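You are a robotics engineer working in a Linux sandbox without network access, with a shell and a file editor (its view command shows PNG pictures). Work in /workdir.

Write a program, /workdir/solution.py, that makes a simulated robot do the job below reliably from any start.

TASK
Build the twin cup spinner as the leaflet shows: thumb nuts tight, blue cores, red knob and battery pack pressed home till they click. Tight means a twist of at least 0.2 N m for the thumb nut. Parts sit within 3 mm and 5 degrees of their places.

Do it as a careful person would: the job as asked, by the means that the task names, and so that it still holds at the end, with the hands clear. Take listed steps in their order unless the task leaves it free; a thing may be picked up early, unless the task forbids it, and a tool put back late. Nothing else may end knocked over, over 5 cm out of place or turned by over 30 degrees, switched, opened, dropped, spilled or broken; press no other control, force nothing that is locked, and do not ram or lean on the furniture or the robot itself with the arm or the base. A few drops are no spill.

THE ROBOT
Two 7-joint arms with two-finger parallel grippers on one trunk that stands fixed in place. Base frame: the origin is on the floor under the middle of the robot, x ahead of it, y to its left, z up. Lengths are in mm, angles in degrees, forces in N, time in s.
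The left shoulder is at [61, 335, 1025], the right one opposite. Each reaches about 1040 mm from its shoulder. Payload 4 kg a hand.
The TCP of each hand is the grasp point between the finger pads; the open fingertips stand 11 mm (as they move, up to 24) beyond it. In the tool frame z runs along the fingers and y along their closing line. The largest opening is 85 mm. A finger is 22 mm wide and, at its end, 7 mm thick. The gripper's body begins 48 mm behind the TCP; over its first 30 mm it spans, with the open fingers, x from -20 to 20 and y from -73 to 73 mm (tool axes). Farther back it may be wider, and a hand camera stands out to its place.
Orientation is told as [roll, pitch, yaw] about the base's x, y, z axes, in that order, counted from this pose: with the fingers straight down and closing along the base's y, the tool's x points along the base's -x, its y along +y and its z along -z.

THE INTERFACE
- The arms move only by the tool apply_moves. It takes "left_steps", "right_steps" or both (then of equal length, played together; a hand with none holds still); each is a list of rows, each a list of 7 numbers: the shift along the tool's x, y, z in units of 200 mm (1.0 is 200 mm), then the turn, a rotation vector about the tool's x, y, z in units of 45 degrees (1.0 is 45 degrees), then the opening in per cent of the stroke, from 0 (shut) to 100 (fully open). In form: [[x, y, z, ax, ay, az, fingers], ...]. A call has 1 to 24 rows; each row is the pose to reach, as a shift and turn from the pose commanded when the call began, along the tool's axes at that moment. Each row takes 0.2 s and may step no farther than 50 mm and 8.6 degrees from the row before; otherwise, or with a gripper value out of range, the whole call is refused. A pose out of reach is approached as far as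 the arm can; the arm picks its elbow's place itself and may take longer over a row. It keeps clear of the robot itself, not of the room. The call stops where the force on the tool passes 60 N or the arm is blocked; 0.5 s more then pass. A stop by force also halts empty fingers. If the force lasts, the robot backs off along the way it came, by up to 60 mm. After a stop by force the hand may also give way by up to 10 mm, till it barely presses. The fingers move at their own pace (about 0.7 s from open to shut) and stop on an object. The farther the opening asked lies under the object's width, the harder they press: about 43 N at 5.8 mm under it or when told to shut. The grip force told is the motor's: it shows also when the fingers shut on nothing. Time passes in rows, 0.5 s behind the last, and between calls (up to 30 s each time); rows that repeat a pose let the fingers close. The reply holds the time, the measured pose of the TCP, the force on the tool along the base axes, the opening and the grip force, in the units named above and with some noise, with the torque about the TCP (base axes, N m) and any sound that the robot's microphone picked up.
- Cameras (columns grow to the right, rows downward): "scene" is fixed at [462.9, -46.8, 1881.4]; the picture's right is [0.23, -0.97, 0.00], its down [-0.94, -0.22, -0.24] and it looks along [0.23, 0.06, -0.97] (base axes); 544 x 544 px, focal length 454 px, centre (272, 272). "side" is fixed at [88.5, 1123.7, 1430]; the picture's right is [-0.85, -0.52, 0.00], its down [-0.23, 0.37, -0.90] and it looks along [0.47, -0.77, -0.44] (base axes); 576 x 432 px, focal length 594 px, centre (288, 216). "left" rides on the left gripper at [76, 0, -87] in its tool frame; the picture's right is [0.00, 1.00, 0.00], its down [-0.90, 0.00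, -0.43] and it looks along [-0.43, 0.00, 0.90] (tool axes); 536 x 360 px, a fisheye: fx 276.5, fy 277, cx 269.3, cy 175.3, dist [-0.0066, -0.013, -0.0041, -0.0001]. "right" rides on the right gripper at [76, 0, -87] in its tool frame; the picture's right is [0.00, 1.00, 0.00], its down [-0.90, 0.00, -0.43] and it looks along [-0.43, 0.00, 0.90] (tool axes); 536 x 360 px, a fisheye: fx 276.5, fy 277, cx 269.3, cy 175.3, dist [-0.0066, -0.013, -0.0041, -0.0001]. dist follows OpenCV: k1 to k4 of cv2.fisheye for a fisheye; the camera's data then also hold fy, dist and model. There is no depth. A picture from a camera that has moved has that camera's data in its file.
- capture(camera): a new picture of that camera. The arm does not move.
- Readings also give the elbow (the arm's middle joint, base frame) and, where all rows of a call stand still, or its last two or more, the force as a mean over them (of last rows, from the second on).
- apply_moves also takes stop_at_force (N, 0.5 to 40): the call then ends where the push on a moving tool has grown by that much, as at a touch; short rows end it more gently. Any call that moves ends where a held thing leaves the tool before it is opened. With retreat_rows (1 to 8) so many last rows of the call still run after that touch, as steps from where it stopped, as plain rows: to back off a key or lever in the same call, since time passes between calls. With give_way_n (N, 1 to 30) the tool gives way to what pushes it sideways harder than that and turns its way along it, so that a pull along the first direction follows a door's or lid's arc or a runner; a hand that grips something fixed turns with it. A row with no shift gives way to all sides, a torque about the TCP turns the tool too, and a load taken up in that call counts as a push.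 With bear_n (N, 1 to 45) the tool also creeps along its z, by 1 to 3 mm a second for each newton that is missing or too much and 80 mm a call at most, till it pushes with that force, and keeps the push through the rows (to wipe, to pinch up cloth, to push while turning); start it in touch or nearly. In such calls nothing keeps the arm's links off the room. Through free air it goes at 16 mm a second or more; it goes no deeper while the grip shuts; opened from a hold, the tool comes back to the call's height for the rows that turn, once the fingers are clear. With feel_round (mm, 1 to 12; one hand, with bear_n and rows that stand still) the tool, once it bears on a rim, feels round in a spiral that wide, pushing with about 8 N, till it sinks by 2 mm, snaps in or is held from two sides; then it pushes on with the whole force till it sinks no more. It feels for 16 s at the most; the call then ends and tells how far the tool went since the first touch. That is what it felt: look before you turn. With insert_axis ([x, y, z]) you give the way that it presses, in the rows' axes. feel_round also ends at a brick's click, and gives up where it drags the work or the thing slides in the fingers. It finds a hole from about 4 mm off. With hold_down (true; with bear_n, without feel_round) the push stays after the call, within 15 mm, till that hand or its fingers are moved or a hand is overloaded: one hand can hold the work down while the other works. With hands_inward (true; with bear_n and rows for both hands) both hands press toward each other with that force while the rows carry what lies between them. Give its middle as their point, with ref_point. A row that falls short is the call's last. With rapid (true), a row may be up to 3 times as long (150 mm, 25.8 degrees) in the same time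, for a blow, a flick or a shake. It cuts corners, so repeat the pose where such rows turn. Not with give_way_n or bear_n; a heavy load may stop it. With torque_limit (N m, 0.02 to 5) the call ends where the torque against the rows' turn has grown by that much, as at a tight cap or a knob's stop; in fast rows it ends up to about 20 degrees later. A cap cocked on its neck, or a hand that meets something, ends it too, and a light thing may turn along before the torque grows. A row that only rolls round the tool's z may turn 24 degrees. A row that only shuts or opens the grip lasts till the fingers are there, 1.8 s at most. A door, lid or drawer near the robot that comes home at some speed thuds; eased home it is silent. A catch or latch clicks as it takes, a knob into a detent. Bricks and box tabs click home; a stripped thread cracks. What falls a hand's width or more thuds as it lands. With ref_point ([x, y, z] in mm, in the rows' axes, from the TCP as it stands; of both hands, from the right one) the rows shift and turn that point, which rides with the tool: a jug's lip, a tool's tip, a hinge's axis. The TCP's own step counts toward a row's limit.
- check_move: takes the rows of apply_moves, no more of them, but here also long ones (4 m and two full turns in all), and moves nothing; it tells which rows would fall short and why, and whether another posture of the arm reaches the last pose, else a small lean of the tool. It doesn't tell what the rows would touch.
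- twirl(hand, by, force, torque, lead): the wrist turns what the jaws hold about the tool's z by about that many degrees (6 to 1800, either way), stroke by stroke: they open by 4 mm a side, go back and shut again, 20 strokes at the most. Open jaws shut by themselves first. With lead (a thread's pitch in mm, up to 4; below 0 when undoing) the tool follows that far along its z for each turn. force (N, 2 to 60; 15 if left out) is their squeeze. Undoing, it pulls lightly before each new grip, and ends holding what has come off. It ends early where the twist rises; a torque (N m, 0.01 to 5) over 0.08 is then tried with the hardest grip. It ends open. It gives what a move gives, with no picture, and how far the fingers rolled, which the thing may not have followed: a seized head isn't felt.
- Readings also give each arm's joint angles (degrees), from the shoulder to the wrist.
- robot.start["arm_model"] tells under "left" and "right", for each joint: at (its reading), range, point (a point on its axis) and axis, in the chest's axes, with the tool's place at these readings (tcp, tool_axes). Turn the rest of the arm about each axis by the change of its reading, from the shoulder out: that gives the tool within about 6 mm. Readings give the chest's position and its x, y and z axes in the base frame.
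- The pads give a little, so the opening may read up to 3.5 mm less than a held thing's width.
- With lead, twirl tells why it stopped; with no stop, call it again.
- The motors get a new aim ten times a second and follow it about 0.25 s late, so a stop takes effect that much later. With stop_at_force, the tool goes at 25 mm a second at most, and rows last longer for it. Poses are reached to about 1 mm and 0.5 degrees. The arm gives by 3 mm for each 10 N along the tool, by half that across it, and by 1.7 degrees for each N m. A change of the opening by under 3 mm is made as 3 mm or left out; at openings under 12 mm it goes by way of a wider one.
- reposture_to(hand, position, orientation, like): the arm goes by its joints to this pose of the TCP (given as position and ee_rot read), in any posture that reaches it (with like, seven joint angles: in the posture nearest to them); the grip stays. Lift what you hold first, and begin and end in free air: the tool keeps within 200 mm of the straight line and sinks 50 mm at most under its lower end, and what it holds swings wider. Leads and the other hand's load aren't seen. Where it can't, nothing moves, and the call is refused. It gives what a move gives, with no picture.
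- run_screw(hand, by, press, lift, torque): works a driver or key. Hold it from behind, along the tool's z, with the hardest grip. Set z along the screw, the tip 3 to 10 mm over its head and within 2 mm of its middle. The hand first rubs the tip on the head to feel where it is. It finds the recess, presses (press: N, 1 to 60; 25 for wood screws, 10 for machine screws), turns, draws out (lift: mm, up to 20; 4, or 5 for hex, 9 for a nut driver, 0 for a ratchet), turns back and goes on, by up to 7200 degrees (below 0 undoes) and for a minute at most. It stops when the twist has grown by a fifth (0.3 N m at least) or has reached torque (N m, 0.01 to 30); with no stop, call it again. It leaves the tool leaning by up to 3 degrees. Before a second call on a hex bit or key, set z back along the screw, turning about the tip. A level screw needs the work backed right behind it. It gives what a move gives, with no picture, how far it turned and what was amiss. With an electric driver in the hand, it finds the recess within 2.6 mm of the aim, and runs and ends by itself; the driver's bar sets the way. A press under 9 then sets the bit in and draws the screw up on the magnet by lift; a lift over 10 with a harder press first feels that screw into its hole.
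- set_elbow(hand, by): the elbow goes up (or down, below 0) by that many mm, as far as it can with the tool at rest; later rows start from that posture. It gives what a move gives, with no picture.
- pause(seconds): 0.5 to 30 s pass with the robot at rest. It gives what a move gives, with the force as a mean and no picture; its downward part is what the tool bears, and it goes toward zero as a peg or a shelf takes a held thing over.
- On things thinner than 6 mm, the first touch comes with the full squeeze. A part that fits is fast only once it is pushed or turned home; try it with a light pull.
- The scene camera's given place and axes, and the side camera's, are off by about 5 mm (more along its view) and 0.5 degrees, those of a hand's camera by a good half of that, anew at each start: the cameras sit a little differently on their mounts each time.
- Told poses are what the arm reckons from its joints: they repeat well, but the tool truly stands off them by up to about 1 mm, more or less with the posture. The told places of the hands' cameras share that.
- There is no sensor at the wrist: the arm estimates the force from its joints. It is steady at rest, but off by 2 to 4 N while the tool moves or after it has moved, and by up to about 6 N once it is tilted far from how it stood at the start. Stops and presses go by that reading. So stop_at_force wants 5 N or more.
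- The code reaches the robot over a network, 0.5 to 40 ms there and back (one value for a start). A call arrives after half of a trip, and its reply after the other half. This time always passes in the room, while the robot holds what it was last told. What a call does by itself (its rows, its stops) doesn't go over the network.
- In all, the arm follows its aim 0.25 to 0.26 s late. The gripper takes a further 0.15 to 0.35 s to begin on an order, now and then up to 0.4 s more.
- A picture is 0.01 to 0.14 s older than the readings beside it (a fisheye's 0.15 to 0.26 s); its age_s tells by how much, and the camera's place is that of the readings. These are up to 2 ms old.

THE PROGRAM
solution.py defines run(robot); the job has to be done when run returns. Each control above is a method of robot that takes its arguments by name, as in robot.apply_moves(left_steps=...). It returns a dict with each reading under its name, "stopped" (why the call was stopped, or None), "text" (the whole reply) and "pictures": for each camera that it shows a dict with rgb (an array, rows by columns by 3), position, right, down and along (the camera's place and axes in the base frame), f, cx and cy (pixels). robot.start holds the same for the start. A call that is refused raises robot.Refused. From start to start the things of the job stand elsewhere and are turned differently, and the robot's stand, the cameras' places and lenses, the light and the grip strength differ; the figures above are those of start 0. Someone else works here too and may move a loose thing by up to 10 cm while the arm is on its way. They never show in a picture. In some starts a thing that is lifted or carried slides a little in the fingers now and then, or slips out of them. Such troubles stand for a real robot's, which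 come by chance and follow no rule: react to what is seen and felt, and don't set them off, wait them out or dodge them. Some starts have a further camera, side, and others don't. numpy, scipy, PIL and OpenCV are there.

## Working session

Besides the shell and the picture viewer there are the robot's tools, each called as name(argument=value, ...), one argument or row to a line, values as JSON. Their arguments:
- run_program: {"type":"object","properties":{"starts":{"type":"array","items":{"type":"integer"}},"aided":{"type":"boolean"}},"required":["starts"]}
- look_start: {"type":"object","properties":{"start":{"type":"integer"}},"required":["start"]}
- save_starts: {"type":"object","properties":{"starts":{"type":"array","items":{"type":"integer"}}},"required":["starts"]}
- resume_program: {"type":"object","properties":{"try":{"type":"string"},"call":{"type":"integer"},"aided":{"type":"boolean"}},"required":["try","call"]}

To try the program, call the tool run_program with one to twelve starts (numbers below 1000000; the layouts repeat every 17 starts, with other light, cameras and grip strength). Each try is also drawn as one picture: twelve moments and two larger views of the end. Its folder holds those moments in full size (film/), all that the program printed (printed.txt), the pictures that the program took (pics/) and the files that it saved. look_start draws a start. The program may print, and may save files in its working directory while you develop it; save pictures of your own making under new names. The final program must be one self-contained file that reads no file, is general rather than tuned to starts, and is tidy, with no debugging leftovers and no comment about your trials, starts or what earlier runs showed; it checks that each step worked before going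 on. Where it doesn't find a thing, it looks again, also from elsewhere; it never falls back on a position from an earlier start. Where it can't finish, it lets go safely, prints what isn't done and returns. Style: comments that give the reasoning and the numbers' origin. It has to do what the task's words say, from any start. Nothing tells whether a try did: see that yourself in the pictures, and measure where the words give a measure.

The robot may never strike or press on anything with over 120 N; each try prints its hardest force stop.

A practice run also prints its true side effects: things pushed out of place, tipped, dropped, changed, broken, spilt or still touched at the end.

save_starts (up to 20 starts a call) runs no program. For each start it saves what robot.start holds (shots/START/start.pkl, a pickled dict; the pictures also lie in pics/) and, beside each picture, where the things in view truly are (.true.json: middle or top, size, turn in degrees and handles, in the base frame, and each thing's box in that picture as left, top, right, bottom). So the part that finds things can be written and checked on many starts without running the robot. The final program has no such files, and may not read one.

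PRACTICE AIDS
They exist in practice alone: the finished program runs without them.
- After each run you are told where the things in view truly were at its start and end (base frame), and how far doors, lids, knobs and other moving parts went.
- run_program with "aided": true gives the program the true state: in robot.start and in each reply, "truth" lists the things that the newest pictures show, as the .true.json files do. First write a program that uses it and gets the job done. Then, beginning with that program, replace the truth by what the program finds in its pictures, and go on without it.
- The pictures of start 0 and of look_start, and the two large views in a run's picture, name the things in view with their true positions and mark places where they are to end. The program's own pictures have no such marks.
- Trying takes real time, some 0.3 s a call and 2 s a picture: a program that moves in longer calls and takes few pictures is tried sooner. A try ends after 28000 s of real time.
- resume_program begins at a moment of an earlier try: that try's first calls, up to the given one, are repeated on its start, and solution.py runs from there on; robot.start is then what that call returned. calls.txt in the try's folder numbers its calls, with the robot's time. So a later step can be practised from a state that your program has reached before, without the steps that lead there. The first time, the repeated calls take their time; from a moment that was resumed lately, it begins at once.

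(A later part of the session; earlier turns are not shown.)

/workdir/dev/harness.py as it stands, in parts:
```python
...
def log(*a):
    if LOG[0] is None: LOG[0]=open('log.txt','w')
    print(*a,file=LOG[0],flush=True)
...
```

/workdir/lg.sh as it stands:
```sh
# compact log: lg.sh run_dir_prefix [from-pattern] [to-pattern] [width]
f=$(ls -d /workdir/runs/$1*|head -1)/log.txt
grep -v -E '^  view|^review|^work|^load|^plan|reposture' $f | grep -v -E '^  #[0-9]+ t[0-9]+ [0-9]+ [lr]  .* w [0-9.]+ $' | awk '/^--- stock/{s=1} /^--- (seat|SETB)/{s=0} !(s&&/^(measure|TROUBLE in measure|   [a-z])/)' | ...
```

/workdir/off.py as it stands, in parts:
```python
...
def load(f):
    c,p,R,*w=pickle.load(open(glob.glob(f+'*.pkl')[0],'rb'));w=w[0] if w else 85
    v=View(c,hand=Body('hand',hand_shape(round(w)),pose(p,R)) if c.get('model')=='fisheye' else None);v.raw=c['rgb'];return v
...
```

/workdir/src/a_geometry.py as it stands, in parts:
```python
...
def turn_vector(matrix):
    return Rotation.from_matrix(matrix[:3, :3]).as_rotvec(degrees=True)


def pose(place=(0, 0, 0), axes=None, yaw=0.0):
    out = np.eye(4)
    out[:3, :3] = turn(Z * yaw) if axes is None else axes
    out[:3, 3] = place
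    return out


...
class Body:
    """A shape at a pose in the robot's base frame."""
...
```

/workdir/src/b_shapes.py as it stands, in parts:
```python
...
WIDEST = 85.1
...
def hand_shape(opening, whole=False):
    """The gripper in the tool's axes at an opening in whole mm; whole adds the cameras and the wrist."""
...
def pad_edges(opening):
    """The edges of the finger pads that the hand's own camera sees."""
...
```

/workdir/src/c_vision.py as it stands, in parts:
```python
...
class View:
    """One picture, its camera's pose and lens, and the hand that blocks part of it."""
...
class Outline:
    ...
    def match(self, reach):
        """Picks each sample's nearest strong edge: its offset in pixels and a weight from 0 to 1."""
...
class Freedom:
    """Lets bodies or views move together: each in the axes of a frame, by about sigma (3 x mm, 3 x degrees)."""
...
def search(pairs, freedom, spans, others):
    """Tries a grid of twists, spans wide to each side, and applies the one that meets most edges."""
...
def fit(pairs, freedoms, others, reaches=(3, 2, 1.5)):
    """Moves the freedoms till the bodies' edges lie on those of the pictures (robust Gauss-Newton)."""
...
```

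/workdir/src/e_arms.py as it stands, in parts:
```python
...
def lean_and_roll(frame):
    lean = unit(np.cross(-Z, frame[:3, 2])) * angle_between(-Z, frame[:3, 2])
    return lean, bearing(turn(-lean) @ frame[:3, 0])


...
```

```bash
cd /workdir && cat > t11.py <<'EOF'
from off import *
import sys,pickle,glob
for a in sys.argv[1:]:
  d=glob.glob('/workdir/runs/'+a+'*')[0]
  D={'left':[],'right':[]}
  for f in sorted(glob.glob(d+'/v*.pkl')):
    pic,p,R,w,m=pickle.load(open(f,'rb'))
    axes=Rotation.from_matrix(np.array([pic["right"],pic["down"],pic["along"]]).T).as_matrix()
    D[m['arm']].append((p,R,np.array(pic['position']),axes,m['mount']))
  for arm,rows in D.items():
    A=np.vstack([np.hstack([R,np.eye(3)]) for p,R,c,ax,_ in rows]);b=np.concatenate([c-p for p,R,c,ax,_ in rows])
    x=np.linalg.lstsq(A,b,rcond=None)[0];res=(A@x-b).reshape(-1,3)
    rel=[R.T@ax for p,R,c,ax,_ in rows];mean=Rotation.from_matrix(rel).mean().as_matrix()
    rv=np.array([turn_vector(r@mean.T) for r in rel])
    print(a,arm,len(rows),'tool',x[:3].round(2),'world',x[3:].round(2),'res',res.std(0).round(2),np.abs(res).max(0).round(2),'rot',rv.std(0).round(3),'mount',rows[-1][4][:3,3].round(2),turn_vector(rows[-1][4]).round(2))
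    print('    ',mean.T.round(4).tolist())
print(pic['position'],pic['right'])
EOF
export OMP_NUM_THREADS=1; python3 t11.py 032_start22 032_start20 032_start18 022_start0; python3 -c "
import pickle
s=pickle.load(open('shots/3/start.pkl','rb'))
print({k:v for k,v in s.items() if k not in('pictures','text','truth')})"; cat runs/032_start22/calls.txt | head -20; ls runs/032_start22/pics | head -5
```

```text
032_start22 left 142 tool [ 76.35   0.02 -86.68] world [-0.09 -0.54 -0.59] res [0.17 0.17 0.14] [0.49 0.42 0.48] rot [0.05 0.06 0.04] mount [-0.63 -2.89  1.88] [ 0.14 -0.27  0.  ]
     [[-0.0001, 1.0, -0.001], [-0.9028, -0.0005, -0.4301], [-0.4301, 0.0008, 0.9028]]
032_start22 right 142 tool [ 76.29   0.01 -86.62] world [ 0.39 -1.03 -0.62] res [0.16 0.16 0.15] [0.41 0.48 0.43] rot [0.05 0.06 0.03] mount [-2.18  0.52 -0.74] [-0.04 -0.08 -0.15]
     [[-0.0, 1.0, -0.0012], [-0.9026, -0.0005, -0.4305], [-0.4305, 0.0011, 0.9026]]
032_start20 left 129 tool [ 76.33  -0.02 -86.72] world [ 0.14 -0.47 -0.54] res [0.18 0.17 0.18] [0.39 0.54 0.82] rot [0.05 0.06 0.03] mount [ 0.83  0.08 -4.91] [ 0.57 -0.09  0.05]
     [[-0.0002, 1.0, -0.0006], [-0.9023, -0.0004, -0.4311], [-0.4311, 0.0005, 0.9023]]
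032_start20 right 134 tool [ 76.3   -0.02 -86.6 ] world [ 0.62 -0.81 -0.51] res [0.15 0.16 0.15] [0.42 0.41 0.49] rot [0.06 0.06 0.03] mount [-1.21 -0.42 -3.13] [ 0.03 -0.37  0.02]
     [[-0.0001, 1.0, -0.0003], [-0.9023, -0.0002, -0.4311], [-0.4311, 0.0003, 0.9023]]
032_start18 left 125 tool [ 76.34   0.05 -86.75] world [ 0.32  0.28 -0.47] res [0.15 0.16 0.18] [0.37 0.39 0.43] rot [0.07 0.05 0.03] mount [-0.26 -3.17 -4.91] [ 0.21 -0.18 -0.27]
     [[-0.0017, 1.0, 0.0002], [-0.9032, -0.0014, -0.4292], [-0.4292, -0.0008, 0.9032]]
032_start18 right 117 tool [ 76.33   0.04 -86.65] world [ 0.43  0.68 -0.42] res [0.17 0.18 0.15] [0.41 0.53 0.4 ] rot [0.07 0.06 0.03] mount [ 2.96 -1.61 -3.07] [ 0.33 -0.02  0.01]
     [[-0.0016, 1.0, -0.0004], [-0.9031, -0.0016, -0.4294], [-0.4294, -0.0004, 0.9031]]
022_start0 left 22 tool [ 76.24  -0.02 -86.22] world [0.24 0.3  0.12] res [0.16 0.16 0.15] [0.29 0.3  0.31] rot [0.04 0.04 0.03] mount [ 2.19 -2.18  2.49] [ 0.06 -0.06 -0.03]
     [[0.0012, 1.0, 0.0003], [-0.9027, 0.0012, -0.4303], [-0.4303, 0.0002, 0.9027]]
022_start0 right 7 tool [  78.54   -2.96 -113.59] world [  3.18   2.99 -27.32] res [0.14 0.07 0.08] [0.28 0.11 0.18] rot [0.05 0.02 0.02] mount [ 1.11 -0.78 -1.  ] [ 0.09 -0.18 -0.14]
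     [[0.0011, 1.0, 0.0006], [-0.903, 0.0012, -0.4296], [-0.4296, -0.0, 0.903]]
[646.3  18.4 917.9] [ 1.   -0.03  0.  ]
{'stopped': None, 'time': 0.0, 'left_position': [438.0, 141.9, 1046.0], 'left_ee_rot': [0.0, 0.0, -0.1], 'left_wrist_force': [0.0, 0.0, 0.0], 'left_wrist_torque': [0.0, 0.0, 0.0], 'left_gripper_width': 85.1, 'left_grasp_force': 0.1, 'left_joint angles': [1.9, 19.4, -34.2, 86.6, 11.1, 77.4, 143.1], 'left_elbow': [196.9, 332.1, 1423.0], 'right_position': [497.7, -218.6, 1026.2], 'right_ee_rot': [0.0, -0.1, -0.1], 'right_wrist_force': [0.0, 0.0, 0.0], 'right_wrist_torque': [0.0, 0.0, 0.0], 'right_gripper_width': 85.1, 'right_grasp_force': 0.0, 'right_joint angles': [-20.3, 30.6, -56.6, 83.4, 25.7, 79.6, 142.8], 'right_elbow': [254.1, -411.3, 1390.0], 'chest position': [0.2, -0.0, 1024.9], 'chest axes': [[1.0, 0.0, 0.0], [0.0, 1.0, 0.0], [0.0, 0.0, 1.0]], 'arm_model': {'left': {'at': [1.9, 19.4, -34.25, 86.57, 11.09, 77.41, 143.1], 'range': [[-175.0, 175.0], [-126.0, 126.0], [-175.0, 175.0], [2.0, 145.0], [-175.0, 175.0], [-117.0, 117.0], [-175.0, 175.0]], 'point': [[60.0, 330.0, -128.4], [60.2, 335.4, 0.0], [130.2, 339.4, 198.4], [196.6, 332.0, 398.1], [355.4, 204.3, 353.9], [437.8, 141.8, 330.8], [437.8, 141.8, 163.4]], 'axis': [[0.0, 0.0, -1.0], [0.0332, 0.9995, 0.0], [0.3321, -0.011, 0.9432], [0.5579, 0.8086, -0.187], [0.7791, -0.5879, -0.2177], [0.6025, 0.7981, 0.0008], [0.0007, 0.0005, -1.0]], 'slides': [False, False, False, False, False, False, False], 'tcp': [437.9, 141.9, 21.3], 'tool_axes': [[-1.0, 0.0025, -0.0007], [0.0025, 1.0, 0.0005], [0.0007, 0.0005, -1.0]]}, 'right': {'at': [-20.35, 30.64, -56.62, 83.39, 25.65, 79.57, 142.78], 'range': [[-175.0, 175.0], [-126.0, 126.0], [-175.0, 175.0], [2.0, 145.0], [-175.0, 175.0], [-117.0, 117.0], [-175.0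, 175.0]], 'point': [[60.0, -330.0, -128.4], [58.1, -335.0, 0.0], [156.4, -378.3, 181.0], [253.9, -410.7, 364.7], [414.3, -282.0, 330.0], [497.3, -219.0, 311.0], [497.4, -218.7, 143.5]], 'axis': [[0.0, 0.0, 1.0], [0.3477, 0.9376, 0.0], [-0.4779, 0.1772, -0.8604], [-0.4823, 0.7656, 0.4256], [-0.7843, -0.5939, 0.1795], [-0.6037, 0.7972, -0.0003], [-0.0014, -0.0007, 1.0]], 'slides': [False, False, False, False, False, False, False], 'tcp': [497.6, -218.6, 1.5], 'tool_axes': [[-1.0, 0.0015, -0.0014], [0.0015, 1.0, 0.0007], [0.0014, 0.0007, -1.0]]}}}
1 7.5 s reposture_to
2 14.8 s reposture_to
3 17.4 s apply_moves
4 17.4 s capture
5 19.1 s apply_moves
6 19.1 s capture
7 21.0 s apply_moves
8 21.0 s capture
9 22.5 s apply_moves
10 22.5 s capture
11 24.1 s apply_moves
12 24.1 s capture
13 25.6 s apply_moves
14 25.6 s capture
15 27.8 s apply_moves
16 30.4 s apply_moves
17 30.4 s capture
18 32.0 s apply_moves
19 32.1 s capture
20 33.7 s apply_moves
000_left.json
000_left.png
000_right.json
000_right.png
000_scene.json
```

```bash
cd /workdir && cat > t12.py <<'EOF'
from off import *
import sys,pickle,glob
d=glob.glob('/workdir/runs/'+sys.argv[1]+'*')[0]
a=np.radians(25.5)
CAM=pose([76.3,0,-86.7],np.array([[0,1,0],[-np.cos(a),0,-np.sin(a)],[-np.sin(a),0,np.cos(a)]]).T)
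for f in sorted(glob.glob(d+'/v*.pkl'))[20:]:
    pic,p,R,w,m=pickle.load(open(f,'rb'))
    if w<84 or m['arm']!=sys.argv[2]: continue
    roll=lean_and_roll(pose(p,R))[1]
    if abs(roll)<5 and int(f[-7:-4])%5: continue
    out=[]
    for mode in (0,1):
        v=View(pic,m['mount'],Body('hand',hand_shape(round(w)),pose(p,R)),m['cast'])
        if mode: v.frame=pose(p,R)@CAM@m['mount']
        pads=Body('fingers',pad_edges(WIDEST),pose(p,R));fr=Freedom([3,3,3,0,0,0],[pads],[pads.frame])
        search([(v,pads)],fr,[3,3,0,0,0,0],[]);fit([(v,pads)],[fr],[]);out.append(fr.total[:3].round(2))
    print(f[-8:-4],round(roll),*out)
EOF
export OMP_NUM_THREADS=1; python3 t12.py 032_start22 right
```

```text
v085 0 [-0.56 -0.2   0.09] [-0.49 -1.17 -0.44]
v100 0 [-0.54  0.32  0.39] [-0.53 -1.18 -0.45]
v115 0 [-0.38  0.1   0.47] [-0.54 -1.17 -0.47]
v125 0 [-0.47  0.27  0.2 ] [-0.5  -1.14 -0.48]
v130 0 [-0.21 -0.06  0.16] [-0.54 -1.15 -0.43]
v165 0 [-0.46 -0.08  0.07] [-0.53 -1.15 -0.42]
v180 0 [-0.65  0.1   0.32] [-0.53 -1.16 -0.44]
v191 90 [-1.7  -0.99  0.01] [-0.52 -1.16 -0.41]
v198 90 [-1.63 -0.54  0.4 ] [-0.49 -1.16 -0.44]
v199 90 [-1.33 -0.94  0.01] [-0.49 -1.14 -0.44]
v204 90 [-1.55 -0.79  0.2 ] [-0.43 -1.16 -0.6 ]
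v221 11 [ 0.11  0.02 -0.56] [-0.09 -1.16 -1.06]
v224 -120 [ 0.49 -1.89 -0.74] [-0.22 -1.14 -0.85]
v227 90 [-1.51 -0.8  -0.55] [-0.24 -1.15 -0.81]
v232 90 [-1.52 -0.74 -0.23] [-0.27 -1.15 -0.76]
v233 -90 [ 0.84 -1.47 -0.05] [-0.26 -1.17 -0.78]
v245 0 [-0.07  0.22 -0.08] [-0.11 -1.16 -1.03]
v250 91 [-1.36 -0.57 -0.5 ] [-0.12 -1.15 -1.03]
v253 90 [-1.29 -0.68 -0.61] [-0.07 -1.15 -1.09]
v254 67 [-1.   -0.39 -0.53] [-0.1  -1.14 -1.04]
v259 80 [-1.44 -0.78 -0.04] [-0.3  -1.13 -0.73]
v260 0 [-0.02  0.3  -0.15] [-0.28 -1.14 -0.77]
v280 0 [-0.46 -0.09  0.51] [-0.5  -1.16 -0.49]
```

```bash
cd /workdir && grep -n -E "SETBACK|TROUBLE|--- seat" runs/032_start22/log.txt | grep -v "TROUBLE in measure" | cut -c1-170 | head -70; sh lg.sh 032_start22 "seat 7 bar" "seat 8" 170 | head -70
```

```text
81:--- seat 0 pan
132:--- seat 1 pan
181:--- seat 2 block
220:--- seat 3 block
258:--- seat 4 arbor
297:--- seat 5 arbor
334:--- seat 6 bar
387:--- seat 7 bar
459:TROUBLE in fit_part the bar does not sit in its place
460:--- SETBACK the bar does not sit in its place @ build fit_part
516:--- seat 7 bar
541:TROUBLE in fit_part the bar does not sit in its place
542:--- SETBACK the bar does not sit in its place @ build fit_part
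598:--- seat 7 bar
611:TROUBLE in fit_part the fingers closed on 0 mm, which is not the bar
612:--- SETBACK the fingers closed on 0 mm, which is not the bar @ build fit_part take_in_place take
671:--- seat 7 bar
684:TROUBLE in fit_part the fingers closed on 0 mm, which is not the bar
685:--- SETBACK the fingers closed on 0 mm, which is not the bar @ build fit_part take_in_place take
744:--- seat 8 nut
784:--- seat 8 nut
814:--- seat 9 nut
852:--- seat 9 nut
885:--- seat 10 nut
923:--- seat 10 nut
953:--- seat 11 nut
960:TROUBLE in review the nut is not where it was seen
961:TROUBLE in fit_part the nut is not where it was seen
962:--- SETBACK the nut is not where it was seen @ build fit_part fetch take review
1021:--- seat 11 nut
1029:TROUBLE in review the nut is not where it was seen
1030:TROUBLE in fit_part the nut is not where it was seen
1031:--- SETBACK the nut is not where it was seen @ build fit_part fetch take review
1090:--- seat 11 nut
1127:--- seat 11 nut
1157:--- seat 12 gear
1208:--- seat 13 gear
1245:--- seat 14 core
1304:--- seat 15 core
1362:--- seat 16 battery
1487:--- seat 17 motor
1515:TROUBLE in sight_load the motor is not seen in the hand
1516:TROUBLE in sight the motor is not seen in the hand
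1517:TROUBLE in fit_part the motor is not seen in the hand
1518:--- SETBACK the motor is not seen in the hand @ build fit_part insert slide_home sight sight_load
1576:--- seat 17 motor
1601:--- seat 18 knob
1641:--- seat 19 guard
--- seat 7 bar
 #209 t347 6 r stop=10 762.9 -284.6 863.9 | 0.2 10.2 -179.9 F -0.3 -1.6 0.3 w 27.2 
 #216 t358 11 r stop=6 780.3 -372.5 857.2 | 0.0 10.3 -180.0 F 0.4 -1.4 2.6 w 14.0 
 #224 t368 6 r stop=10 738.9 -226.3 784.7 | -0.1 0.0 -179.9 F 0.0 -0.9 -0.5 w 28.1 
sight bar left 39.15 [ 1.32 -0.33 0. ] [-0.04 -0.25 -0.18]
sight bar left 32.83 [0.15 0.21 0. ] [-0.19 0.33 -0.17]
 #234 t382 14 r stop=8 577.2 80.5 846.1 | -0.2 1.0 -179.6 F 0.0 -0.5 -0.8 w 14.0 row 14: FORCE; 
measure bar left 2.34 [-0.48 0.04 0. ] [ 0.11 -0.02 0.02] 0.69/74
sight bar left 2.34 [-0.48 0.04 0. ] [ 0.11 -0.02 0.02]
 #236 t391 1 r bear_n=9 feel_round=3 576.8 78.9 842.9 | -0.9 -0.2 -179.8 F 1.0 -0.3 -2.0 w 14.0 row 1: it sank and bears again, or is held from two sides
 >> ['the right tool went since the first touch: [-0.8, -1.7, -3.3]']
measure bar left 0.72 [0.71 0.07 0. ] [0.11 0.07 0.03] 0.71/74
sight bar left 0.72 [0.71 0.07 0. ] [0.11 0.07 0.03]
 #238 t393 4 r stop=8 577.3 79.0 842.8 | -0.9 -0.2 -179.8 F 0.3 -1.2 -0.7 w 14.0 row 4: FORCE; 
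measure bar left 1.65 [0.66 0.03 0. ] [ 0.11 0.04 -0.03] 0.71/74
sight bar left 1.65 [0.66 0.03 0. ] [ 0.11 0.04 -0.03]
measure bar left 6.63 [ 0.58 -0.06 -0. ] [-0.04 0.02 -0.12] 0.74/118
TROUBLE in fit_part the bar does not sit in its place
--- SETBACK the bar does not sit in its place @ build fit_part
--- stock
survey 0s base [600.1 125.09 756.97] y-89.8 t0.1 
=== STATE stock272 call 272 t 429 real 913
--- seat 7 bar
measure bar left 4.31 [ 0.62 -0.03 0. ] [ 0.1 0.01 -0.02] 0.72/111
measure bar left 6.01 [ 0.54 -0.06 0. ] [ 0.01 0.05 -0.03] 0.69/109
 #278 t451 6 l stop=10 599.5 79.4 844.7 | 0.1 0.5 -179.9 F -0.3 0.2 -0.1 w 28.4 
 #280 t453 6 l stop=8 600.4 79.0 845.4 | 0.1 0.5 -179.9 F -0.3 0.3 -0.5 w 14.0 row 3: FORCE; 
measure bar left 0.63 [ 0.78 0.09 -0. ] [ 0.06 0.04 -0.02] 0.71/91
sight bar left 0.63 [ 0.78 0.09 -0. ] [ 0.06 0.04 -0.02]
measure bar left 6.39 [ 0.52 -0.06 -0. ] [-0.08 0.08 -0.08] 0.70/110
TROUBLE in fit_part the bar does not sit in its place
--- SETBACK the bar does not sit in its place @ build fit_part
--- stock
survey 0s base [600.07 125.01 756.73] y-89.8 t0.2 
=== STATE stock314 call 314 t 488 real 1009
--- seat 7 bar
measure bar left 5.95 [ 0.62 -0.1 0. ] [ 0.04 0.03 -0.09] 0.71/110
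measure bar left 10.35 [ 0.4 -0.06 0. ] [-0.02 0.05 -0.17] 0.68/110
 #320 t507 6 l stop=10 600.3 80.2 849.1 | 0.3 0.3 -179.6 F -0.4 1.3 0.1 w 28.4 
TROUBLE in fit_part the fingers closed on 0 mm, which is not the bar
--- SETBACK the fingers closed on 0 mm, which is not the bar @ build fit_part take_in_place take
 #324 t512 7 l stop=15 599.8 79.5 884.8 | 0.3 0.4 -179.6 F -1.4 0.9 -1.6 w 0.0 
--- stock
survey 0s base [600.45 125.46 756.43] y-89.7 t0.2 
=== STATE stock353 call 353 t 542 real 1108
--- seat 7 bar
measure bar left 7.36 [ 0.59 -0.15 0. ] [-0.02 0.03 -0.21] 0.71/110
measure bar left 12.11 [ 0.37 -0.08 0. ] [-0.1 0.05 -0.21] 0.67/110
 #359 t561 6 l stop=10 599.7 79.6 850.5 | 0.0 -0.2 -179.9 F -1.5 2.3 0.7 w 27.6 
TROUBLE in fit_part the fingers closed on 0 mm, which is not the bar
--- SETBACK the fingers closed on 0 mm, which is not the bar @ build fit_part take_in_place take
 #363 t567 8 l stop=15 599.9 79.2 886.0 | 0.0 -0.2 -179.9 F -1.7 1.2 -2.6 w 0.0 
--- stock
survey 0s base [599.88 125.04 756.47] y-89.7 t0.2 
=== STATE stock392 call 392 t 595 real 1195
--- seat 8 nut
```

```bash
cd /workdir && cat > t13.py <<'EOF'
import re,sys,glob
for a in sys.argv[1:]:
    z=None;last=None;force=False;out=[]
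    for l in open(glob.glob('/workdir/runs/'+a+'*')[0]+'/log.txt'):
        m=re.match(r'  #\d+ t\d+ \S+ [lr] .*?(\S+) (\S+) (\S+) \|',l)
        if m: z=float(m[3]);force='FORCE' in l or 'sank' in l
        if l.startswith('--- seat'): last=None
        m=re.match(r'sight (\w+) left (\S+) (\[.*?\])',l)
        if m:
            if force and last and m[1] not in('gear','core'): out.append(f'{m[1]} kin {last[0]-(last[1]-z):.1f} vis {float(m[2]):.1f} lat0 {last[2]}')
            if not force: last=(float(m[2]),z,m[3])
    print(a);print('\n'.join('   '+o for o in out))
EOF
python3 t13.py 032_start18 032_start20 032_start22
```

```text
032_start18
   pan kin -0.6 vis -0.1 lat0 [-0.85  0.54  0.  ]
   pan kin -0.0 vis -0.3 lat0 [ 0.47 -0.03  0.  ]
   block kin 0.1 vis 0.1 lat0 [-0.41 -0.67  0.  ]
   block kin 1.0 vis 0.1 lat0 [-0.64 -0.07  0.  ]
   bar kin 0.6 vis 0.9 lat0 [ 0.36 -0.21 -0.  ]
   nut kin 6.3 vis 6.8 lat0 [-0.1   1.15 -0.  ]
   nut kin 14.8 vis 16.5 lat0 [0.51 1.12 0.  ]
   nut kin 5.3 vis 7.0 lat0 [0.51 1.12 0.  ]
   nut kin 5.2 vis 7.0 lat0 [0.51 1.12 0.  ]
   nut kin 6.7 vis 6.7 lat0 [ 0.61 -0.59 -0.  ]
   battery kin 4.5 vis 4.5 lat0 [ 0.58 -0.67  0.  ]
   motor kin -0.4 vis 0.4 lat0 [ 0.29  0.72 -0.  ]
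   guard kin 3.6 vis 2.4 lat0 [ 1.37 -0.41  0.  ]
   guard kin 3.1 vis 0.9 lat0 [ 1.37 -0.41  0.  ]
   guard kin 3.0 vis 0.3 lat0 [ 1.37 -0.41  0.  ]
032_start20
   pan kin -0.3 vis -0.0 lat0 [0.09 0.53 0.  ]
   pan kin 0.2 vis -1.1 lat0 [ 0.17 -0.43  0.  ]
   block kin 67.7 vis 67.2 lat0 [-0.46  1.08  0.  ]
   block kin -0.1 vis -0.2 lat0 [-0.46  1.08  0.  ]
   block kin -0.0 vis -0.2 lat0 [-0.46  1.08  0.  ]
   block kin 87.0 vis 84.5 lat0 [0.28 0.71 0.  ]
   block kin 0.2 vis -0.1 lat0 [-0.35 -0.37  0.  ]
   nut kin 5.4 vis 5.9 lat0 [-0.66 -0.01  0.  ]
   nut kin 5.6 vis 6.0 lat0 [ 0.57 -0.06  0.  ]
   nut kin 5.8 vis 5.5 lat0 [-0.85 -0.    0.  ]
   nut kin 5.7 vis 5.9 lat0 [ 0.18 -0.33  0.  ]
   battery kin 6.6 vis 5.9 lat0 [-1.43  0.72  0.  ]
   motor kin 0.7 vis 0.1 lat0 [0.15 0.28 0.  ]
   knob kin 1.1 vis 1.0 lat0 [1.04 0.58 0.  ]
   guard kin 0.2 vis 0.2 lat0 [ 0.73 -0.33  0.  ]
032_start22
   pan kin 3.8 vis 3.8 lat0 [ 0.45 -0.52  0.  ]
   pan kin -0.4 vis -1.7 lat0 [ 0.45 -0.52  0.  ]
   pan kin 3.9 vis 4.2 lat0 [-0.47  0.69 -0.  ]
   pan kin -1.2 vis -0.0 lat0 [-0.47  0.69 -0.  ]
   pan kin -1.2 vis -0.1 lat0 [-0.47  0.69 -0.  ]
   block kin -0.1 vis -0.2 lat0 [ 0.58  0.88 -0.  ]
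   block kin 0.3 vis -0.2 lat0 [ 0.46 -0.74 -0.  ]
   arbor kin -0.7 vis 1.0 lat0 [-0.15  0.14  0.05]
   arbor kin -0.3 vis -0.1 lat0 [0.15 0.99 0.17]
   bar kin 13.5 vis 8.8 lat0 [ 0.63 -0.37  0.  ]
   bar kin -0.2 vis 0.2 lat0 [ 0.63 -0.37  0.  ]
   bar kin 2.9 vis 2.3 lat0 [0.15 0.21 0.  ]
   bar kin -0.3 vis 0.7 lat0 [0.15 0.21 0.  ]
   bar kin -0.4 vis 1.6 lat0 [0.15 0.21 0.  ]
   nut kin 5.9 vis 5.3 lat0 [ 0.12 -0.54  0.  ]
   nut kin 6.0 vis 5.5 lat0 [-0.08  0.17 -0.  ]
   nut kin 5.4 vis 5.8 lat0 [ 0.41 -0.32  0.  ]
   battery kin 4.7 vis 5.8 lat0 [0.14 1.27 0.  ]
   guard kin 17.9 vis 18.0 lat0 [ 0.58 -0.28  0.  ]
   guard kin 12.3 vis 12.6 lat0 [-0.16  0.02  0.  ]
   guard kin 11.8 vis 7.6 lat0 [-0.01  2.37 -0.  ]
   guard kin 3.6 vis 1.5 lat0 [-0.01  2.37 -0.  ]
   guard kin 2.8 vis 0.6 lat0 [-0.01  2.37 -0.  ]
```

```bash
cd /workdir && grep -n -B12 -A6 "at its end" runs/032_start20/log.txt | cut -c1-260 | head -60; grep -c "at its end" runs/032_*/log.txt; sh lg.sh 032_start22 "seat 19" XXXX 190 | head -50
```

```text
885-  #482 t1078 4 r stop=10 521.7 115.0 851.4 | -0.1 0.0 4.5 F -1.1 0.2 1.5 w 39.4 
886-  #483 t1151 twirl r by=600 lead=1.0 torque=0.35 522.6 117.9 850.6 | 0.1 -0.8 41.6 F -2.1 0.7 -0.2 w 39.1 
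887-     >> ['fingers rolled: 523.0', 'strokes: 9']
888-  #484 t1151 1 r  522.6 117.9 850.6 | 0.1 -0.8 41.7 F -2.1 0.9 -0.2 w 39.1 
889-  #485 t1153 4 r  522.2 117.0 885.3 | 0.1 -0.8 41.6 F -1.1 1.2 -0.6 w 39.1 
890-  #486 t1154 3 r  522.2 117.6 890.1 | 0.1 -0.9 41.6 F -0.3 2.0 0.4 w 85.3 
891-  view 147 right
892-work [599.89  82.1  756.04] y-88.7 t0.1 moved [-0.38  1.28  0.43] [ 0.05 -0.06 -0.04] 0.75/1256 0.4s
893-measure nut left 0.09 [-0.05 -0.29  0.  ] [ 0.01 -0.01 -0.  ] 0.73/89
894-TROUBLE in tighten a nut won't come tight
895---- SETBACK a nut won't come tight @ build tighten
896-  #489 t1159 24 r  504.3 8.5 949.4 | 0.7 -0.8 -3.5 F -1.4 1.8 -0.3 w 85.3 
897:     >> ['right hand out of reach, approached as far as the arm can: row 7 (row 7: joint 6, 7 at its end (1 is at the shoulder); short by 19.0 mm and 8.0 degrees)']
898-  #490 t1160 reposture_to l  439.8 400.6 1175.1 | -0.1 0.1 -179.8 F 2.2 2.0 0.1 w 84.7 
899-  #491 t1170 reposture_to r  440.0 -399.7 1175.3 | 0.0 0.0 179.7 F -0.9 0.4 0.6 w 85.3 
900---- stock
901-  #492 t1172 9 l  720.1 418.4 949.1 | 0.0 24.8 179.5 F 2.0 1.9 -2.2 w 84.7 
902-  view 148 left
903-  #494 t1174 5 l  720.7 238.6 950.4 | 0.2 24.9 -179.7 F 1.6 2.3 -1.8 w 84.7 
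runs/032_start18/log.txt:0
runs/032_start20/log.txt:1
runs/032_start22/log.txt:0
--- seat 19 guard
 #895 t1682 6 r stop=10 779.3 -372.5 856.0 | 0.0 10.0 179.8 F 0.3 -1.2 0.3 w 27.6 
sight guard left 32.72 [ 0.73 -0.7 0. ] [-0.09 -0.21 0.03]
sight guard left 23.18 [ 0.58 -0.28 0. ] [ 0.26 0.14 -0.06]
 #905 t1698 12 r stop=8 598.0 50.5 889.9 | -0.2 10.3 -179.4 F -0.3 -1.2 -0.4 w 14.0 row 7: FORCE; 
sight guard left 18.01 [-0.66 1.13 0. ] [0.47 0.22 0.28]
 #907 t1709 1 r bear_n=9 feel_round=3 587.0 49.5 880.8 | -0.6 14.3 -178.7 F -4.0 1.2 8.2 w 14.0 
 >> ['the right tool went since the first touch: [-11.3, -1.6, -9.1]']
measure guard left 12.26 [-0.16 0.02 0. ] [0.01 0.08 0.38] 0.53/67
sight guard left 12.26 [-0.16 0.02 0. ] [0.01 0.08 0.38]
 #909 t1711 7 r stop=8 587.1 49.8 880.8 | -0.6 14.2 -178.5 F -0.8 1.9 -0.9 w 14.0 row 3: FORCE; 
measure guard left 12.58 [-0.21 0.04 0. ] [-0.05 -0.07 0.6 ] 0.55/68
sight guard left 12.58 [-0.21 0.04 0. ] [-0.05 -0.07 0.6 ]
 #911 t1713 5 r stop=12 588.5 47.6 902.7 | -0.1 13.7 -178.0 F 0.3 -0.7 -2.5 w 14.0 
sight guard left 31.37 [0.5 3.68 0. ] [ 2.06 -0.11 -0.07]
sight guard left 25.23 [-0.01 2.37 -0. ] [ 0.73 0.19 -0.04]
 #917 t1720 12 r stop=8 587.4 50.4 880.9 | -0.9 12.2 -179.3 F 4.3 0.8 0.9 w 14.0 row 7: FORCE; 
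measure guard left 7.63 [-0.09 0.07 0. ] [ 0.04 -0.14 -0.03] 0.40/73
sight guard left 7.63 [-0.09 0.07 0. ] [ 0.04 -0.14 -0.03]
 #919 t1727 1 r bear_n=9 feel_round=3 597.3 49.5 872.7 | -0.3 6.7 180.0 F 3.1 -0.8 0.7 w 14.0 row 1: it sank and bears again, or is held from two sides
 >> ['the right tool went since the first touch: [9.7, -0.7, -8.1]']
measure guard left 1.47 [-0.01 0.06 0. ] [0.09 0.18 0.21] 0.40/86
sight guard left 1.47 [-0.01 0.06 0. ] [0.09 0.18 0.21]
 #921 t1730 5 r stop=8 597.8 49.6 871.9 | -0.3 6.4 -180.0 F 1.9 -1.5 1.0 w 14.0 row 5: FORCE; 
measure guard left 0.57 [ 0.07 -0.52 0. ] [-0.06 0.12 -0.27] 0.75/78
sight guard left 0.57 [ 0.07 -0.52 0. ] [-0.06 0.12 -0.27]
measure guard left 1.42 [ 0.05 -0.11 0. ] [ 0.13 0.1 -0.16] 0.79/194
=== STATE 19 call 926 t 1736 real 3533
--- stock
survey 0s base [600.53 125.43 756.3 ] y-89.8 t0.0
=== STATE stock952 call 952 t 1766 real 3609
```

```bash
cd /workdir && sed -n 790,895p runs/032_start20/log.txt | grep -v -E "^  #[0-9]+ t[0-9]+ 13 " | cut -c1-220; sed -n 893,990p runs/032_start20/log.txt | grep -A25 -e "--- seat" | cut -c1-200
```

```text
  #421 t802 3 l  673.8 120.6 890.2 | 0.2 0.0 -65.1 F 0.8 1.0 -1.7 w 85.3 
  view 135 left
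work [598.13  82.91 756.48] y-88.7 t0.1 moved [-0.56 -0.19 -0.48] [-0.    0.01 -0.51] 0.82/1410 0.5s
measure nut left -0.46 [-0.15 -0.08  0.  ] [-0.   -0.03  0.  ] 0.81/89
=== STATE 8 call 422 t 802 real 1530
--- seat 9 nut
plan nut left cost 2.7 w 25.3 open 39/33 at [-0.11  0.6   5.55] | lean 10 roll 106 far 692 | lean 10 roll 31 far 500 3.9s
plan nut left cost 1.5 w 25.3 open 39/33 at [0.  0.  5.5] | lean 0 roll 53 far 514 | lean 0 roll 21 far 529 1.8s
plan nut left cost 3.6 w 25.3 open 39/33 at [-0.23  0.13  7.52] | lean 8 roll 42 far 455 | lean 10 roll -9 far 582 2.7s
  #423 t814 9 l  570.7 348.1 878.7 | -0.1 -0.2 -127.2 F 1.2 1.6 0.1 w 85.3 
  view 136 left
review nut [570.24 348.07 748.15] y-177.3 t0.0 moved [ 0.86 -0.08 -0.02] [-0. -0.  0.] 0.78/81 0.1s
  #425 t816 6 l  570.7 348.5 812.2 | -0.2 -0.2 -127.7 F 0.2 -0.4 -1.2 w 39.1 
  view 137 left
review nut [570.04 347.75 748.22] y-177.3 t0.0 moved [0.21 0.3  0.08] [-0. -0.  0.] 0.76/90 0.0s
  #427 t818 6 l stop=10 569.7 348.0 778.0 | 0.3 0.1 -127.2 F 2.0 0.7 -1.2 w 39.1 
  #428 t819 1 l  570.8 348.0 777.9 | 0.3 0.1 -127.2 F 2.8 -0.5 -1.0 w 25.5 
  #429 t820 4 l  570.2 347.7 793.1 | 0.3 0.1 -127.2 F 0.7 -0.5 -3.1 w 25.5 
  #430 t822 5 l  570.1 348.1 897.3 | 0.3 0.1 -127.2 F 0.0 0.4 -1.5 w 25.5 
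  #431 t824 7 l  521.8 115.2 895.2 | -0.3 0.0 -158.5 F 1.9 0.7 -0.8 w 25.5 
  #432 t825 2 l  522.3 116.5 887.1 | 0.1 -0.2 -158.5 F 0.4 0.1 0.3 w 25.5 
  view 138 left
work [599.15  83.88 756.77] y-88.7 t0.2 moved [-0.95  1.04  0.29] [ 0.09  0.15 -0.01] 0.82/1416 0.4s
load nut moved (tool axes) [ 0.21 -0.07  0.11] [ 0.02 -0.02 -0.  ] 0.73/64 0.1s
sight nut left 32.17 [ 0.36  0.78 -0.  ] [0.33 0.05 0.  ]
  #434 t826 2 l  522.6 116.8 878.8 | -0.3 0.0 -158.5 F 1.7 -0.5 0.4 w 25.5 
  view 139 left
work [599.34  83.45 756.75] y-88.7 t0.1 moved [ 0.44  0.18 -0.02] [ 0.01 -0.04 -0.03] 0.81/1400 0.5s
load nut moved (tool axes) [0.07 0.02 0.05] [ 0.01 -0.01 -0.  ] 0.73/63 0.1s
sight nut left 23.88 [ 0.57 -0.06  0.  ] [-0.11 -0.17 -0.  ]
  #436 t828 2 l  523.9 116.4 874.0 | -0.3 0.1 -158.5 F 1.2 0.6 -1.9 w 25.5 
  #437 t831 10 l stop=8 522.8 117.0 860.5 | 0.1 -0.2 -158.5 F 1.0 -0.3 -0.9 w 25.2 stopped in row 10 (left hand): FORCE; 
  view 140 left
work [598.88  83.58 756.65] y-88.7 t0.1 moved [-0.14 -0.45 -0.11] [ 0.04 -0.02  0.05] 0.80/1291 0.3s
load nut moved (tool axes) [-0.24 -0.09 -0.16] [-0.01 -0.02  0.  ] 0.74/60 0.1s
measure nut left 5.98 [ 0.1  -0.25  0.  ] [ 0.06 -0.01  0.  ] 0.74/61
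sight nut left 5.98 [ 0.1  -0.25  0.  ] [ 0.06 -0.01  0.  ]
  #439 t832 1 l  522.8 117.0 860.5 | 0.1 -0.2 -158.5 F 0.8 -0.3 -1.1 w 33.7 
  #440 t834 4 l  522.8 117.0 895.7 | 0.1 -0.2 -158.5 F 2.3 1.7 -1.8 w 33.7 
  #441 t835 3 l  522.7 116.9 895.8 | 0.1 -0.2 -158.5 F 2.3 1.7 -1.8 w 84.7 
  view 141 left
work [598.79  83.72 756.56] y-88.7 t0.2 moved [-0.14 -0.09 -0.09] [-0.06  0.05  0.  ] 0.82/1464 0.4s
measure nut left 6.14 [ 0.02 -0.28  0.  ] [ 0.06 -0.01  0.  ] 0.77/89
--- seat 9 nut
  #443 t839 11 l  439.2 399.7 1175.4 | 0.0 0.1 -179.8 F 1.5 1.6 -0.8 w 84.7 
  #444 t844 24 r  521.5 116.8 892.6 | 0.1 0.1 4.5 F -1.3 0.3 0.4 w 39.4 
  #445 t845 1 r  522.3 116.4 893.2 | 0.1 0.1 4.4 F -1.2 -0.4 -1.0 w 39.4 
  #446 t846 3 r  522.4 117.7 876.5 | 0.1 0.1 4.4 F -1.9 -0.1 1.2 w 39.4 
  view 142 right
work [599.2   81.82 756.  ] y-88.6 t0.1 moved [ 1.91  0.37 -0.55] [ 0.02 -0.09  0.05] 0.72/1054 0.5s
measure nut left 6.15 [ 0.26 -0.14  0.  ] [-0.    0.07  0.  ] 0.75/91
  #448 t848 4 r stop=10 521.9 114.5 857.6 | -0.3 -0.2 4.3 F -2.2 0.9 1.6 w 39.4 
  #449 t854 14 r  521.9 116.8 857.3 | -0.1 -0.2 84.2 F -0.8 4.5 1.0 w 25.8 
  #450 t860 14 r  522.5 114.9 857.6 | -0.3 -0.3 4.2 F -0.6 1.5 1.2 w 34.0 
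  #451 t866 14 r  521.6 117.3 856.8 | 0.0 -0.1 84.2 F -0.9 5.5 1.1 w 25.2 
  #452 t871 14 r  521.6 115.2 856.7 | -0.2 -0.2 4.5 F -0.9 0.7 0.7 w 34.3 
  #453 t877 14 r  521.9 117.2 855.8 | -0.1 -0.1 84.3 F -1.0 4.2 0.3 w 25.2 
  #454 t882 14 r  521.6 114.8 856.0 | -0.1 -0.3 4.4 F -0.7 1.0 -0.8 w 34.3 
  #455 t888 14 r  521.8 116.3 854.6 | -0.2 0.2 84.4 F -1.5 3.1 0.2 w 25.2 
  #456 t894 14 r  522.1 114.3 854.8 | -0.3 -0.3 4.5 F -1.9 3.2 0.9 w 34.3 
  #457 t899 14 r  521.6 115.8 853.8 | 0.0 -0.1 84.4 F -0.2 4.8 0.8 w 25.2 
  #458 t905 14 r  521.9 115.2 854.1 | -0.3 -0.4 4.5 F -0.8 0.2 0.4 w 34.7 
  #459 t910 14 r  521.7 117.1 853.3 | -0.2 0.1 84.1 F -0.2 3.1 2.0 w 25.8 
  #460 t916 14 r  521.8 115.1 853.5 | -0.1 -0.3 4.4 F 1.0 0.8 -1.2 w 35.4 
  #461 t922 14 r  521.7 116.7 852.5 | 0.0 0.0 84.2 F -1.0 4.4 1.4 w 25.8 
  #462 t927 14 r  522.2 114.0 852.6 | -0.1 -0.2 4.6 F -0.7 3.1 1.0 w 34.7 
  #463 t984 twirl r by=600 lead=1.0 torque=0.35 521.5 117.4 850.7 | 0.0 -0.2 117.0 F -0.4 0.3 0.0 w 38.8 
     >> ['fingers rolled: 600.0', 'strokes: 6']
  #464 t985 1 r  521.5 117.4 850.6 | 0.0 -0.2 117.0 F -0.5 0.2 0.1 w 38.8 
  #465 t986 4 r  521.8 117.4 886.2 | 0.0 -0.2 117.0 F -1.7 1.1 -0.2 w 38.8 
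  #466 t988 3 r  521.4 117.5 890.1 | 0.0 -0.2 117.0 F -1.8 0.4 -2.2 w 85.3 
  view 143 right
work [599.85  83.3  756.17] y-88.6 t0.1 moved [-1.46  0.69  0.17] [-0.01 -0.13  0.02] 0.70/1196 0.3s
measure nut left 0.76 [ 0.24 -0.02  0.  ] [-0.02  0.06 -0.  ] 0.61/89
  #468 t993 24 r  523.0 116.1 889.7 | 0.0 -0.1 -57.1 F -0.7 0.6 0.5 w 40.1 
  #469 t996 9 r  522.7 116.8 890.2 | -0.1 -0.1 4.0 F -0.5 -0.1 -0.2 w 40.1 
  #470 t997 3 r  523.3 116.0 870.2 | -0.1 -0.1 4.5 F -0.6 0.6 1.6 w 40.1 
  view 144 right
work [599.48  81.75 756.22] y-88.7 t0.1 moved [ 1.54 -0.41  0.05] [-0.05  0.09 -0.07] 0.70/1049 0.5s
measure nut left 0.09 [-0.11 -0.23  0.  ] [ 0.04 -0.02 -0.  ] 0.72/91
  #472 t999 3 r stop=10 522.3 115.4 852.7 | 0.3 0.2 4.3 F -0.2 2.0 0.2 w 40.1 
  #473 t1063 twirl r by=600 lead=1.0 torque=0.35 521.9 116.5 852.1 | -0.1 -0.6 112.5 F -0.8 0.7 0.0 w 38.8 
     >> ['fingers rolled: 600.0', 'strokes: 7']
  #474 t1064 1 r  521.9 116.5 852.1 | -0.1 -0.6 112.5 F -0.7 0.9 -0.1 w 38.8 
  #475 t1065 4 r  521.9 116.0 886.2 | -0.1 -0.6 112.5 F -1.2 2.6 -0.3 w 38.8 
  #476 t1067 3 r  522.3 116.0 890.5 | -0.1 -0.6 112.5 F -1.1 2.4 0.0 w 85.3 
  view 145 right
work [599.91  83.29 755.99] y-88.6 t0.0 moved [-1.53  0.47 -0.23] [ 0.09 -0.06  0.07] 0.75/1175 0.4s
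measure nut left 0.60 [ 0.22 -0.    0.  ] [-0.    0.04 -0.  ] 0.64/90
  #478 t1073 24 r  522.5 116.5 890.1 | 0.1 0.2 -64.0 F -1.9 -0.2 0.6 w 39.4 
  #479 t1075 10 r  522.8 115.8 890.5 | -0.1 0.0 4.1 F -0.8 1.1 0.4 w 39.4 
  #480 t1076 3 r  522.9 116.3 869.9 | -0.1 0.0 4.0 F -0.5 1.3 0.0 w 39.4 
  view 146 right
work [598.62  81.69 755.61] y-88.7 t0.1 moved [ 1.57 -1.33 -0.38] [-0.1   0.03 -0.08] 0.72/1065 0.4s
measure nut left 0.21 [-0.11 -0.33  0.  ] [ 0.07 -0.05  0.  ] 0.74/91
  #482 t1078 4 r stop=10 521.7 115.0 851.4 | -0.1 0.0 4.5 F -1.1 0.2 1.5 w 39.4 
  #483 t1151 twirl r by=600 lead=1.0 torque=0.35 522.6 117.9 850.6 | 0.1 -0.8 41.6 F -2.1 0.7 -0.2 w 39.1 
     >> ['fingers rolled: 523.0', 'strokes: 9']
  #484 t1151 1 r  522.6 117.9 850.6 | 0.1 -0.8 41.7 F -2.1 0.9 -0.2 w 39.1 
  #485 t1153 4 r  522.2 117.0 885.3 | 0.1 -0.8 41.6 F -1.1 1.2 -0.6 w 39.1 
  #486 t1154 3 r  522.2 117.6 890.1 | 0.1 -0.9 41.6 F -0.3 2.0 0.4 w 85.3 
  view 147 right
work [599.89  82.1  756.04] y-88.7 t0.1 moved [-0.38  1.28  0.43] [ 0.05 -0.06 -0.04] 0.75/1256 0.4s
measure nut left 0.09 [-0.05 -0.29  0.  ] [ 0.01 -0.01 -0.  ] 0.73/89
TROUBLE in tighten a nut won't come tight
--- SETBACK a nut won't come tight @ build tighten
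--- seat 9 nut
  #517 t1208 7 r  441.1 -399.1 1175.9 | 0.0 0.2 179.9 F 0.0 0.8 0.2 w 85.3 
  #518 t1212 16 l  520.1 115.1 890.7 | -0.4 -0.2 -65.6 F 1.7 0.1 -0.7 w 39.1 
  #519 t1213 3 l  523.0 117.0 869.7 | -0.1 0.1 -65.1 F 2.2 0.6 -0.8 w 39.1 
  view 160 left
work [598.    83.31 756.35] y-88.7 t0.1 moved [ 0.4  -1.26  0.05] [-0.12  0.07 -0.02] 0.79/1021 0.5s
measure nut left -0.22 [-0.17 -0.22  0.  ] [ 0.01 -0.03  0.  ] 0.73/91
  #521 t1215 3 l stop=10 521.1 116.6 852.1 | 0.2 -0.1 -65.6 F 2.5 0.8 -0.7 w 39.1 
  #522 t1246 twirl l by=600 lead=1.0 torque=0.35 521.8 116.8 852.7 | -0.3 -0.1 155.1 F 1.6 1.7 -0.9 w 39.4 the twist at the wrist rose to the torque asked for
     >> ['fingers rolled: 311.0', 'strokes: 4']
  #523 t1247 1 l  521.8 116.8 852.7 | -0.3 -0.1 155.1 F 1.7 1.7 -0.9 w 39.4 
  #524 t1248 4 l  521.9 116.6 888.0 | -0.3 0.0 155.1 F 3.2 0.4 0.0 w 39.4 
  #525 t1250 3 l  521.8 116.6 890.4 | -0.3 -0.1 155.1 F 3.2 1.9 -0.7 w 85.3 
  view 161 left
work [599.35  83.14 756.26] y-88.7 t0.1 moved [ 0.2   1.35 -0.08] [ 0.02 -0.09 -0.04] 0.82/1179 0.3s
measure nut left 0.42 [-0.06  0.14  0.  ] [-0.05  0.01 -0.  ] 0.79/90
=== STATE 9 call 526 t 1250 real 2359
--- seat 10 nut
plan nut left cost 2.8 w 25.3 open 39/33 at [-0.11  0.6   5.55] | lean 10 roll -74 far 692 | lean 10 roll -119 far 695 2.9s
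plan nut left cost 3.9 w 25.3 open 39/33 at [-0.23  0.13  7.52] | lean 8 roll 42 far 454 | lean 10 roll 61 far 702 2.2s
  #527 t1258 10 l  734.4 450.7 880.3 | 0.2 -9.9 106.0 F 2.1 -0.9 -1.6 w 85.3 
  view 162 left
review nut [731.38 458.57 748.03] y6.1 t0.0 moved [ 0.39 -1.58 -0.32] [ 0. -0.  0.] 0.79/87 0.1s
  #529 t1260 6 l  733.9 449.4 811.7 | -0.4 -10.2 106.2 F 0.9 0.4 0.0 w 39.1 
  view 163 left
review nut [731.25 458.4  748.  ] y6.1 t0.0 moved [-0.15 -0.16 -0.03] [0. 0. 0.] 0.74/68 0.0s
  #531 t1262 6 l stop=10 732.5 454.8 777.0 | 0.3 -10.0 106.1 F 1.5 0.2 2.3 w 39.1 
  #532 t1263 1 l  732.6 454.9 777.4 | 0.2 -10.0 106.1 F 1.9 0.5 2.4 w 25.5 
  #533 t1264 4 l  733.0 454.3 792.8 | 0.2 -9.9 106.1 F 1.3 0.1 -2.1 w 25.5 
  #534 t1266 5 l  731.8 454.2 896.5 | 0.3 -10.0 106.1 F 2.0 0.2 -1.0 w 25.5 
  #535 t1269 11 l  674.4 38.4 896.9 | 0.0 -10.0 61.4 F 1.1 1.3 -1.1 w 25.5 
  #536 t1270 2 l  674.9 36.3 886.2 | 0.0 -10.1 61.3 F 1.4 0.6 -0.8 w 25.5 
  view 164 left
work [598.75  82.8  755.4 ] y-88.7 t0.3 moved [ 0.33 -0.61 -0.86] [ 0.06 -0.25  0.02] 0.82/1255 0.4s
load nut moved (tool axes) [-0.3  -0.49 -0.2 ] [ 0.1  -0.09 -0.02] 0.72/66 0.1s
sight nut left 33.32 [1.37 0.56 0.  ] [0.43 0.06 0.  ]
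  #538 t1272 2 l  673.2 37.2 877.5 | -0.1 -9.6 61.4 F 2.3 1.5 -1.5 w 25.5 
  view 165 left
```

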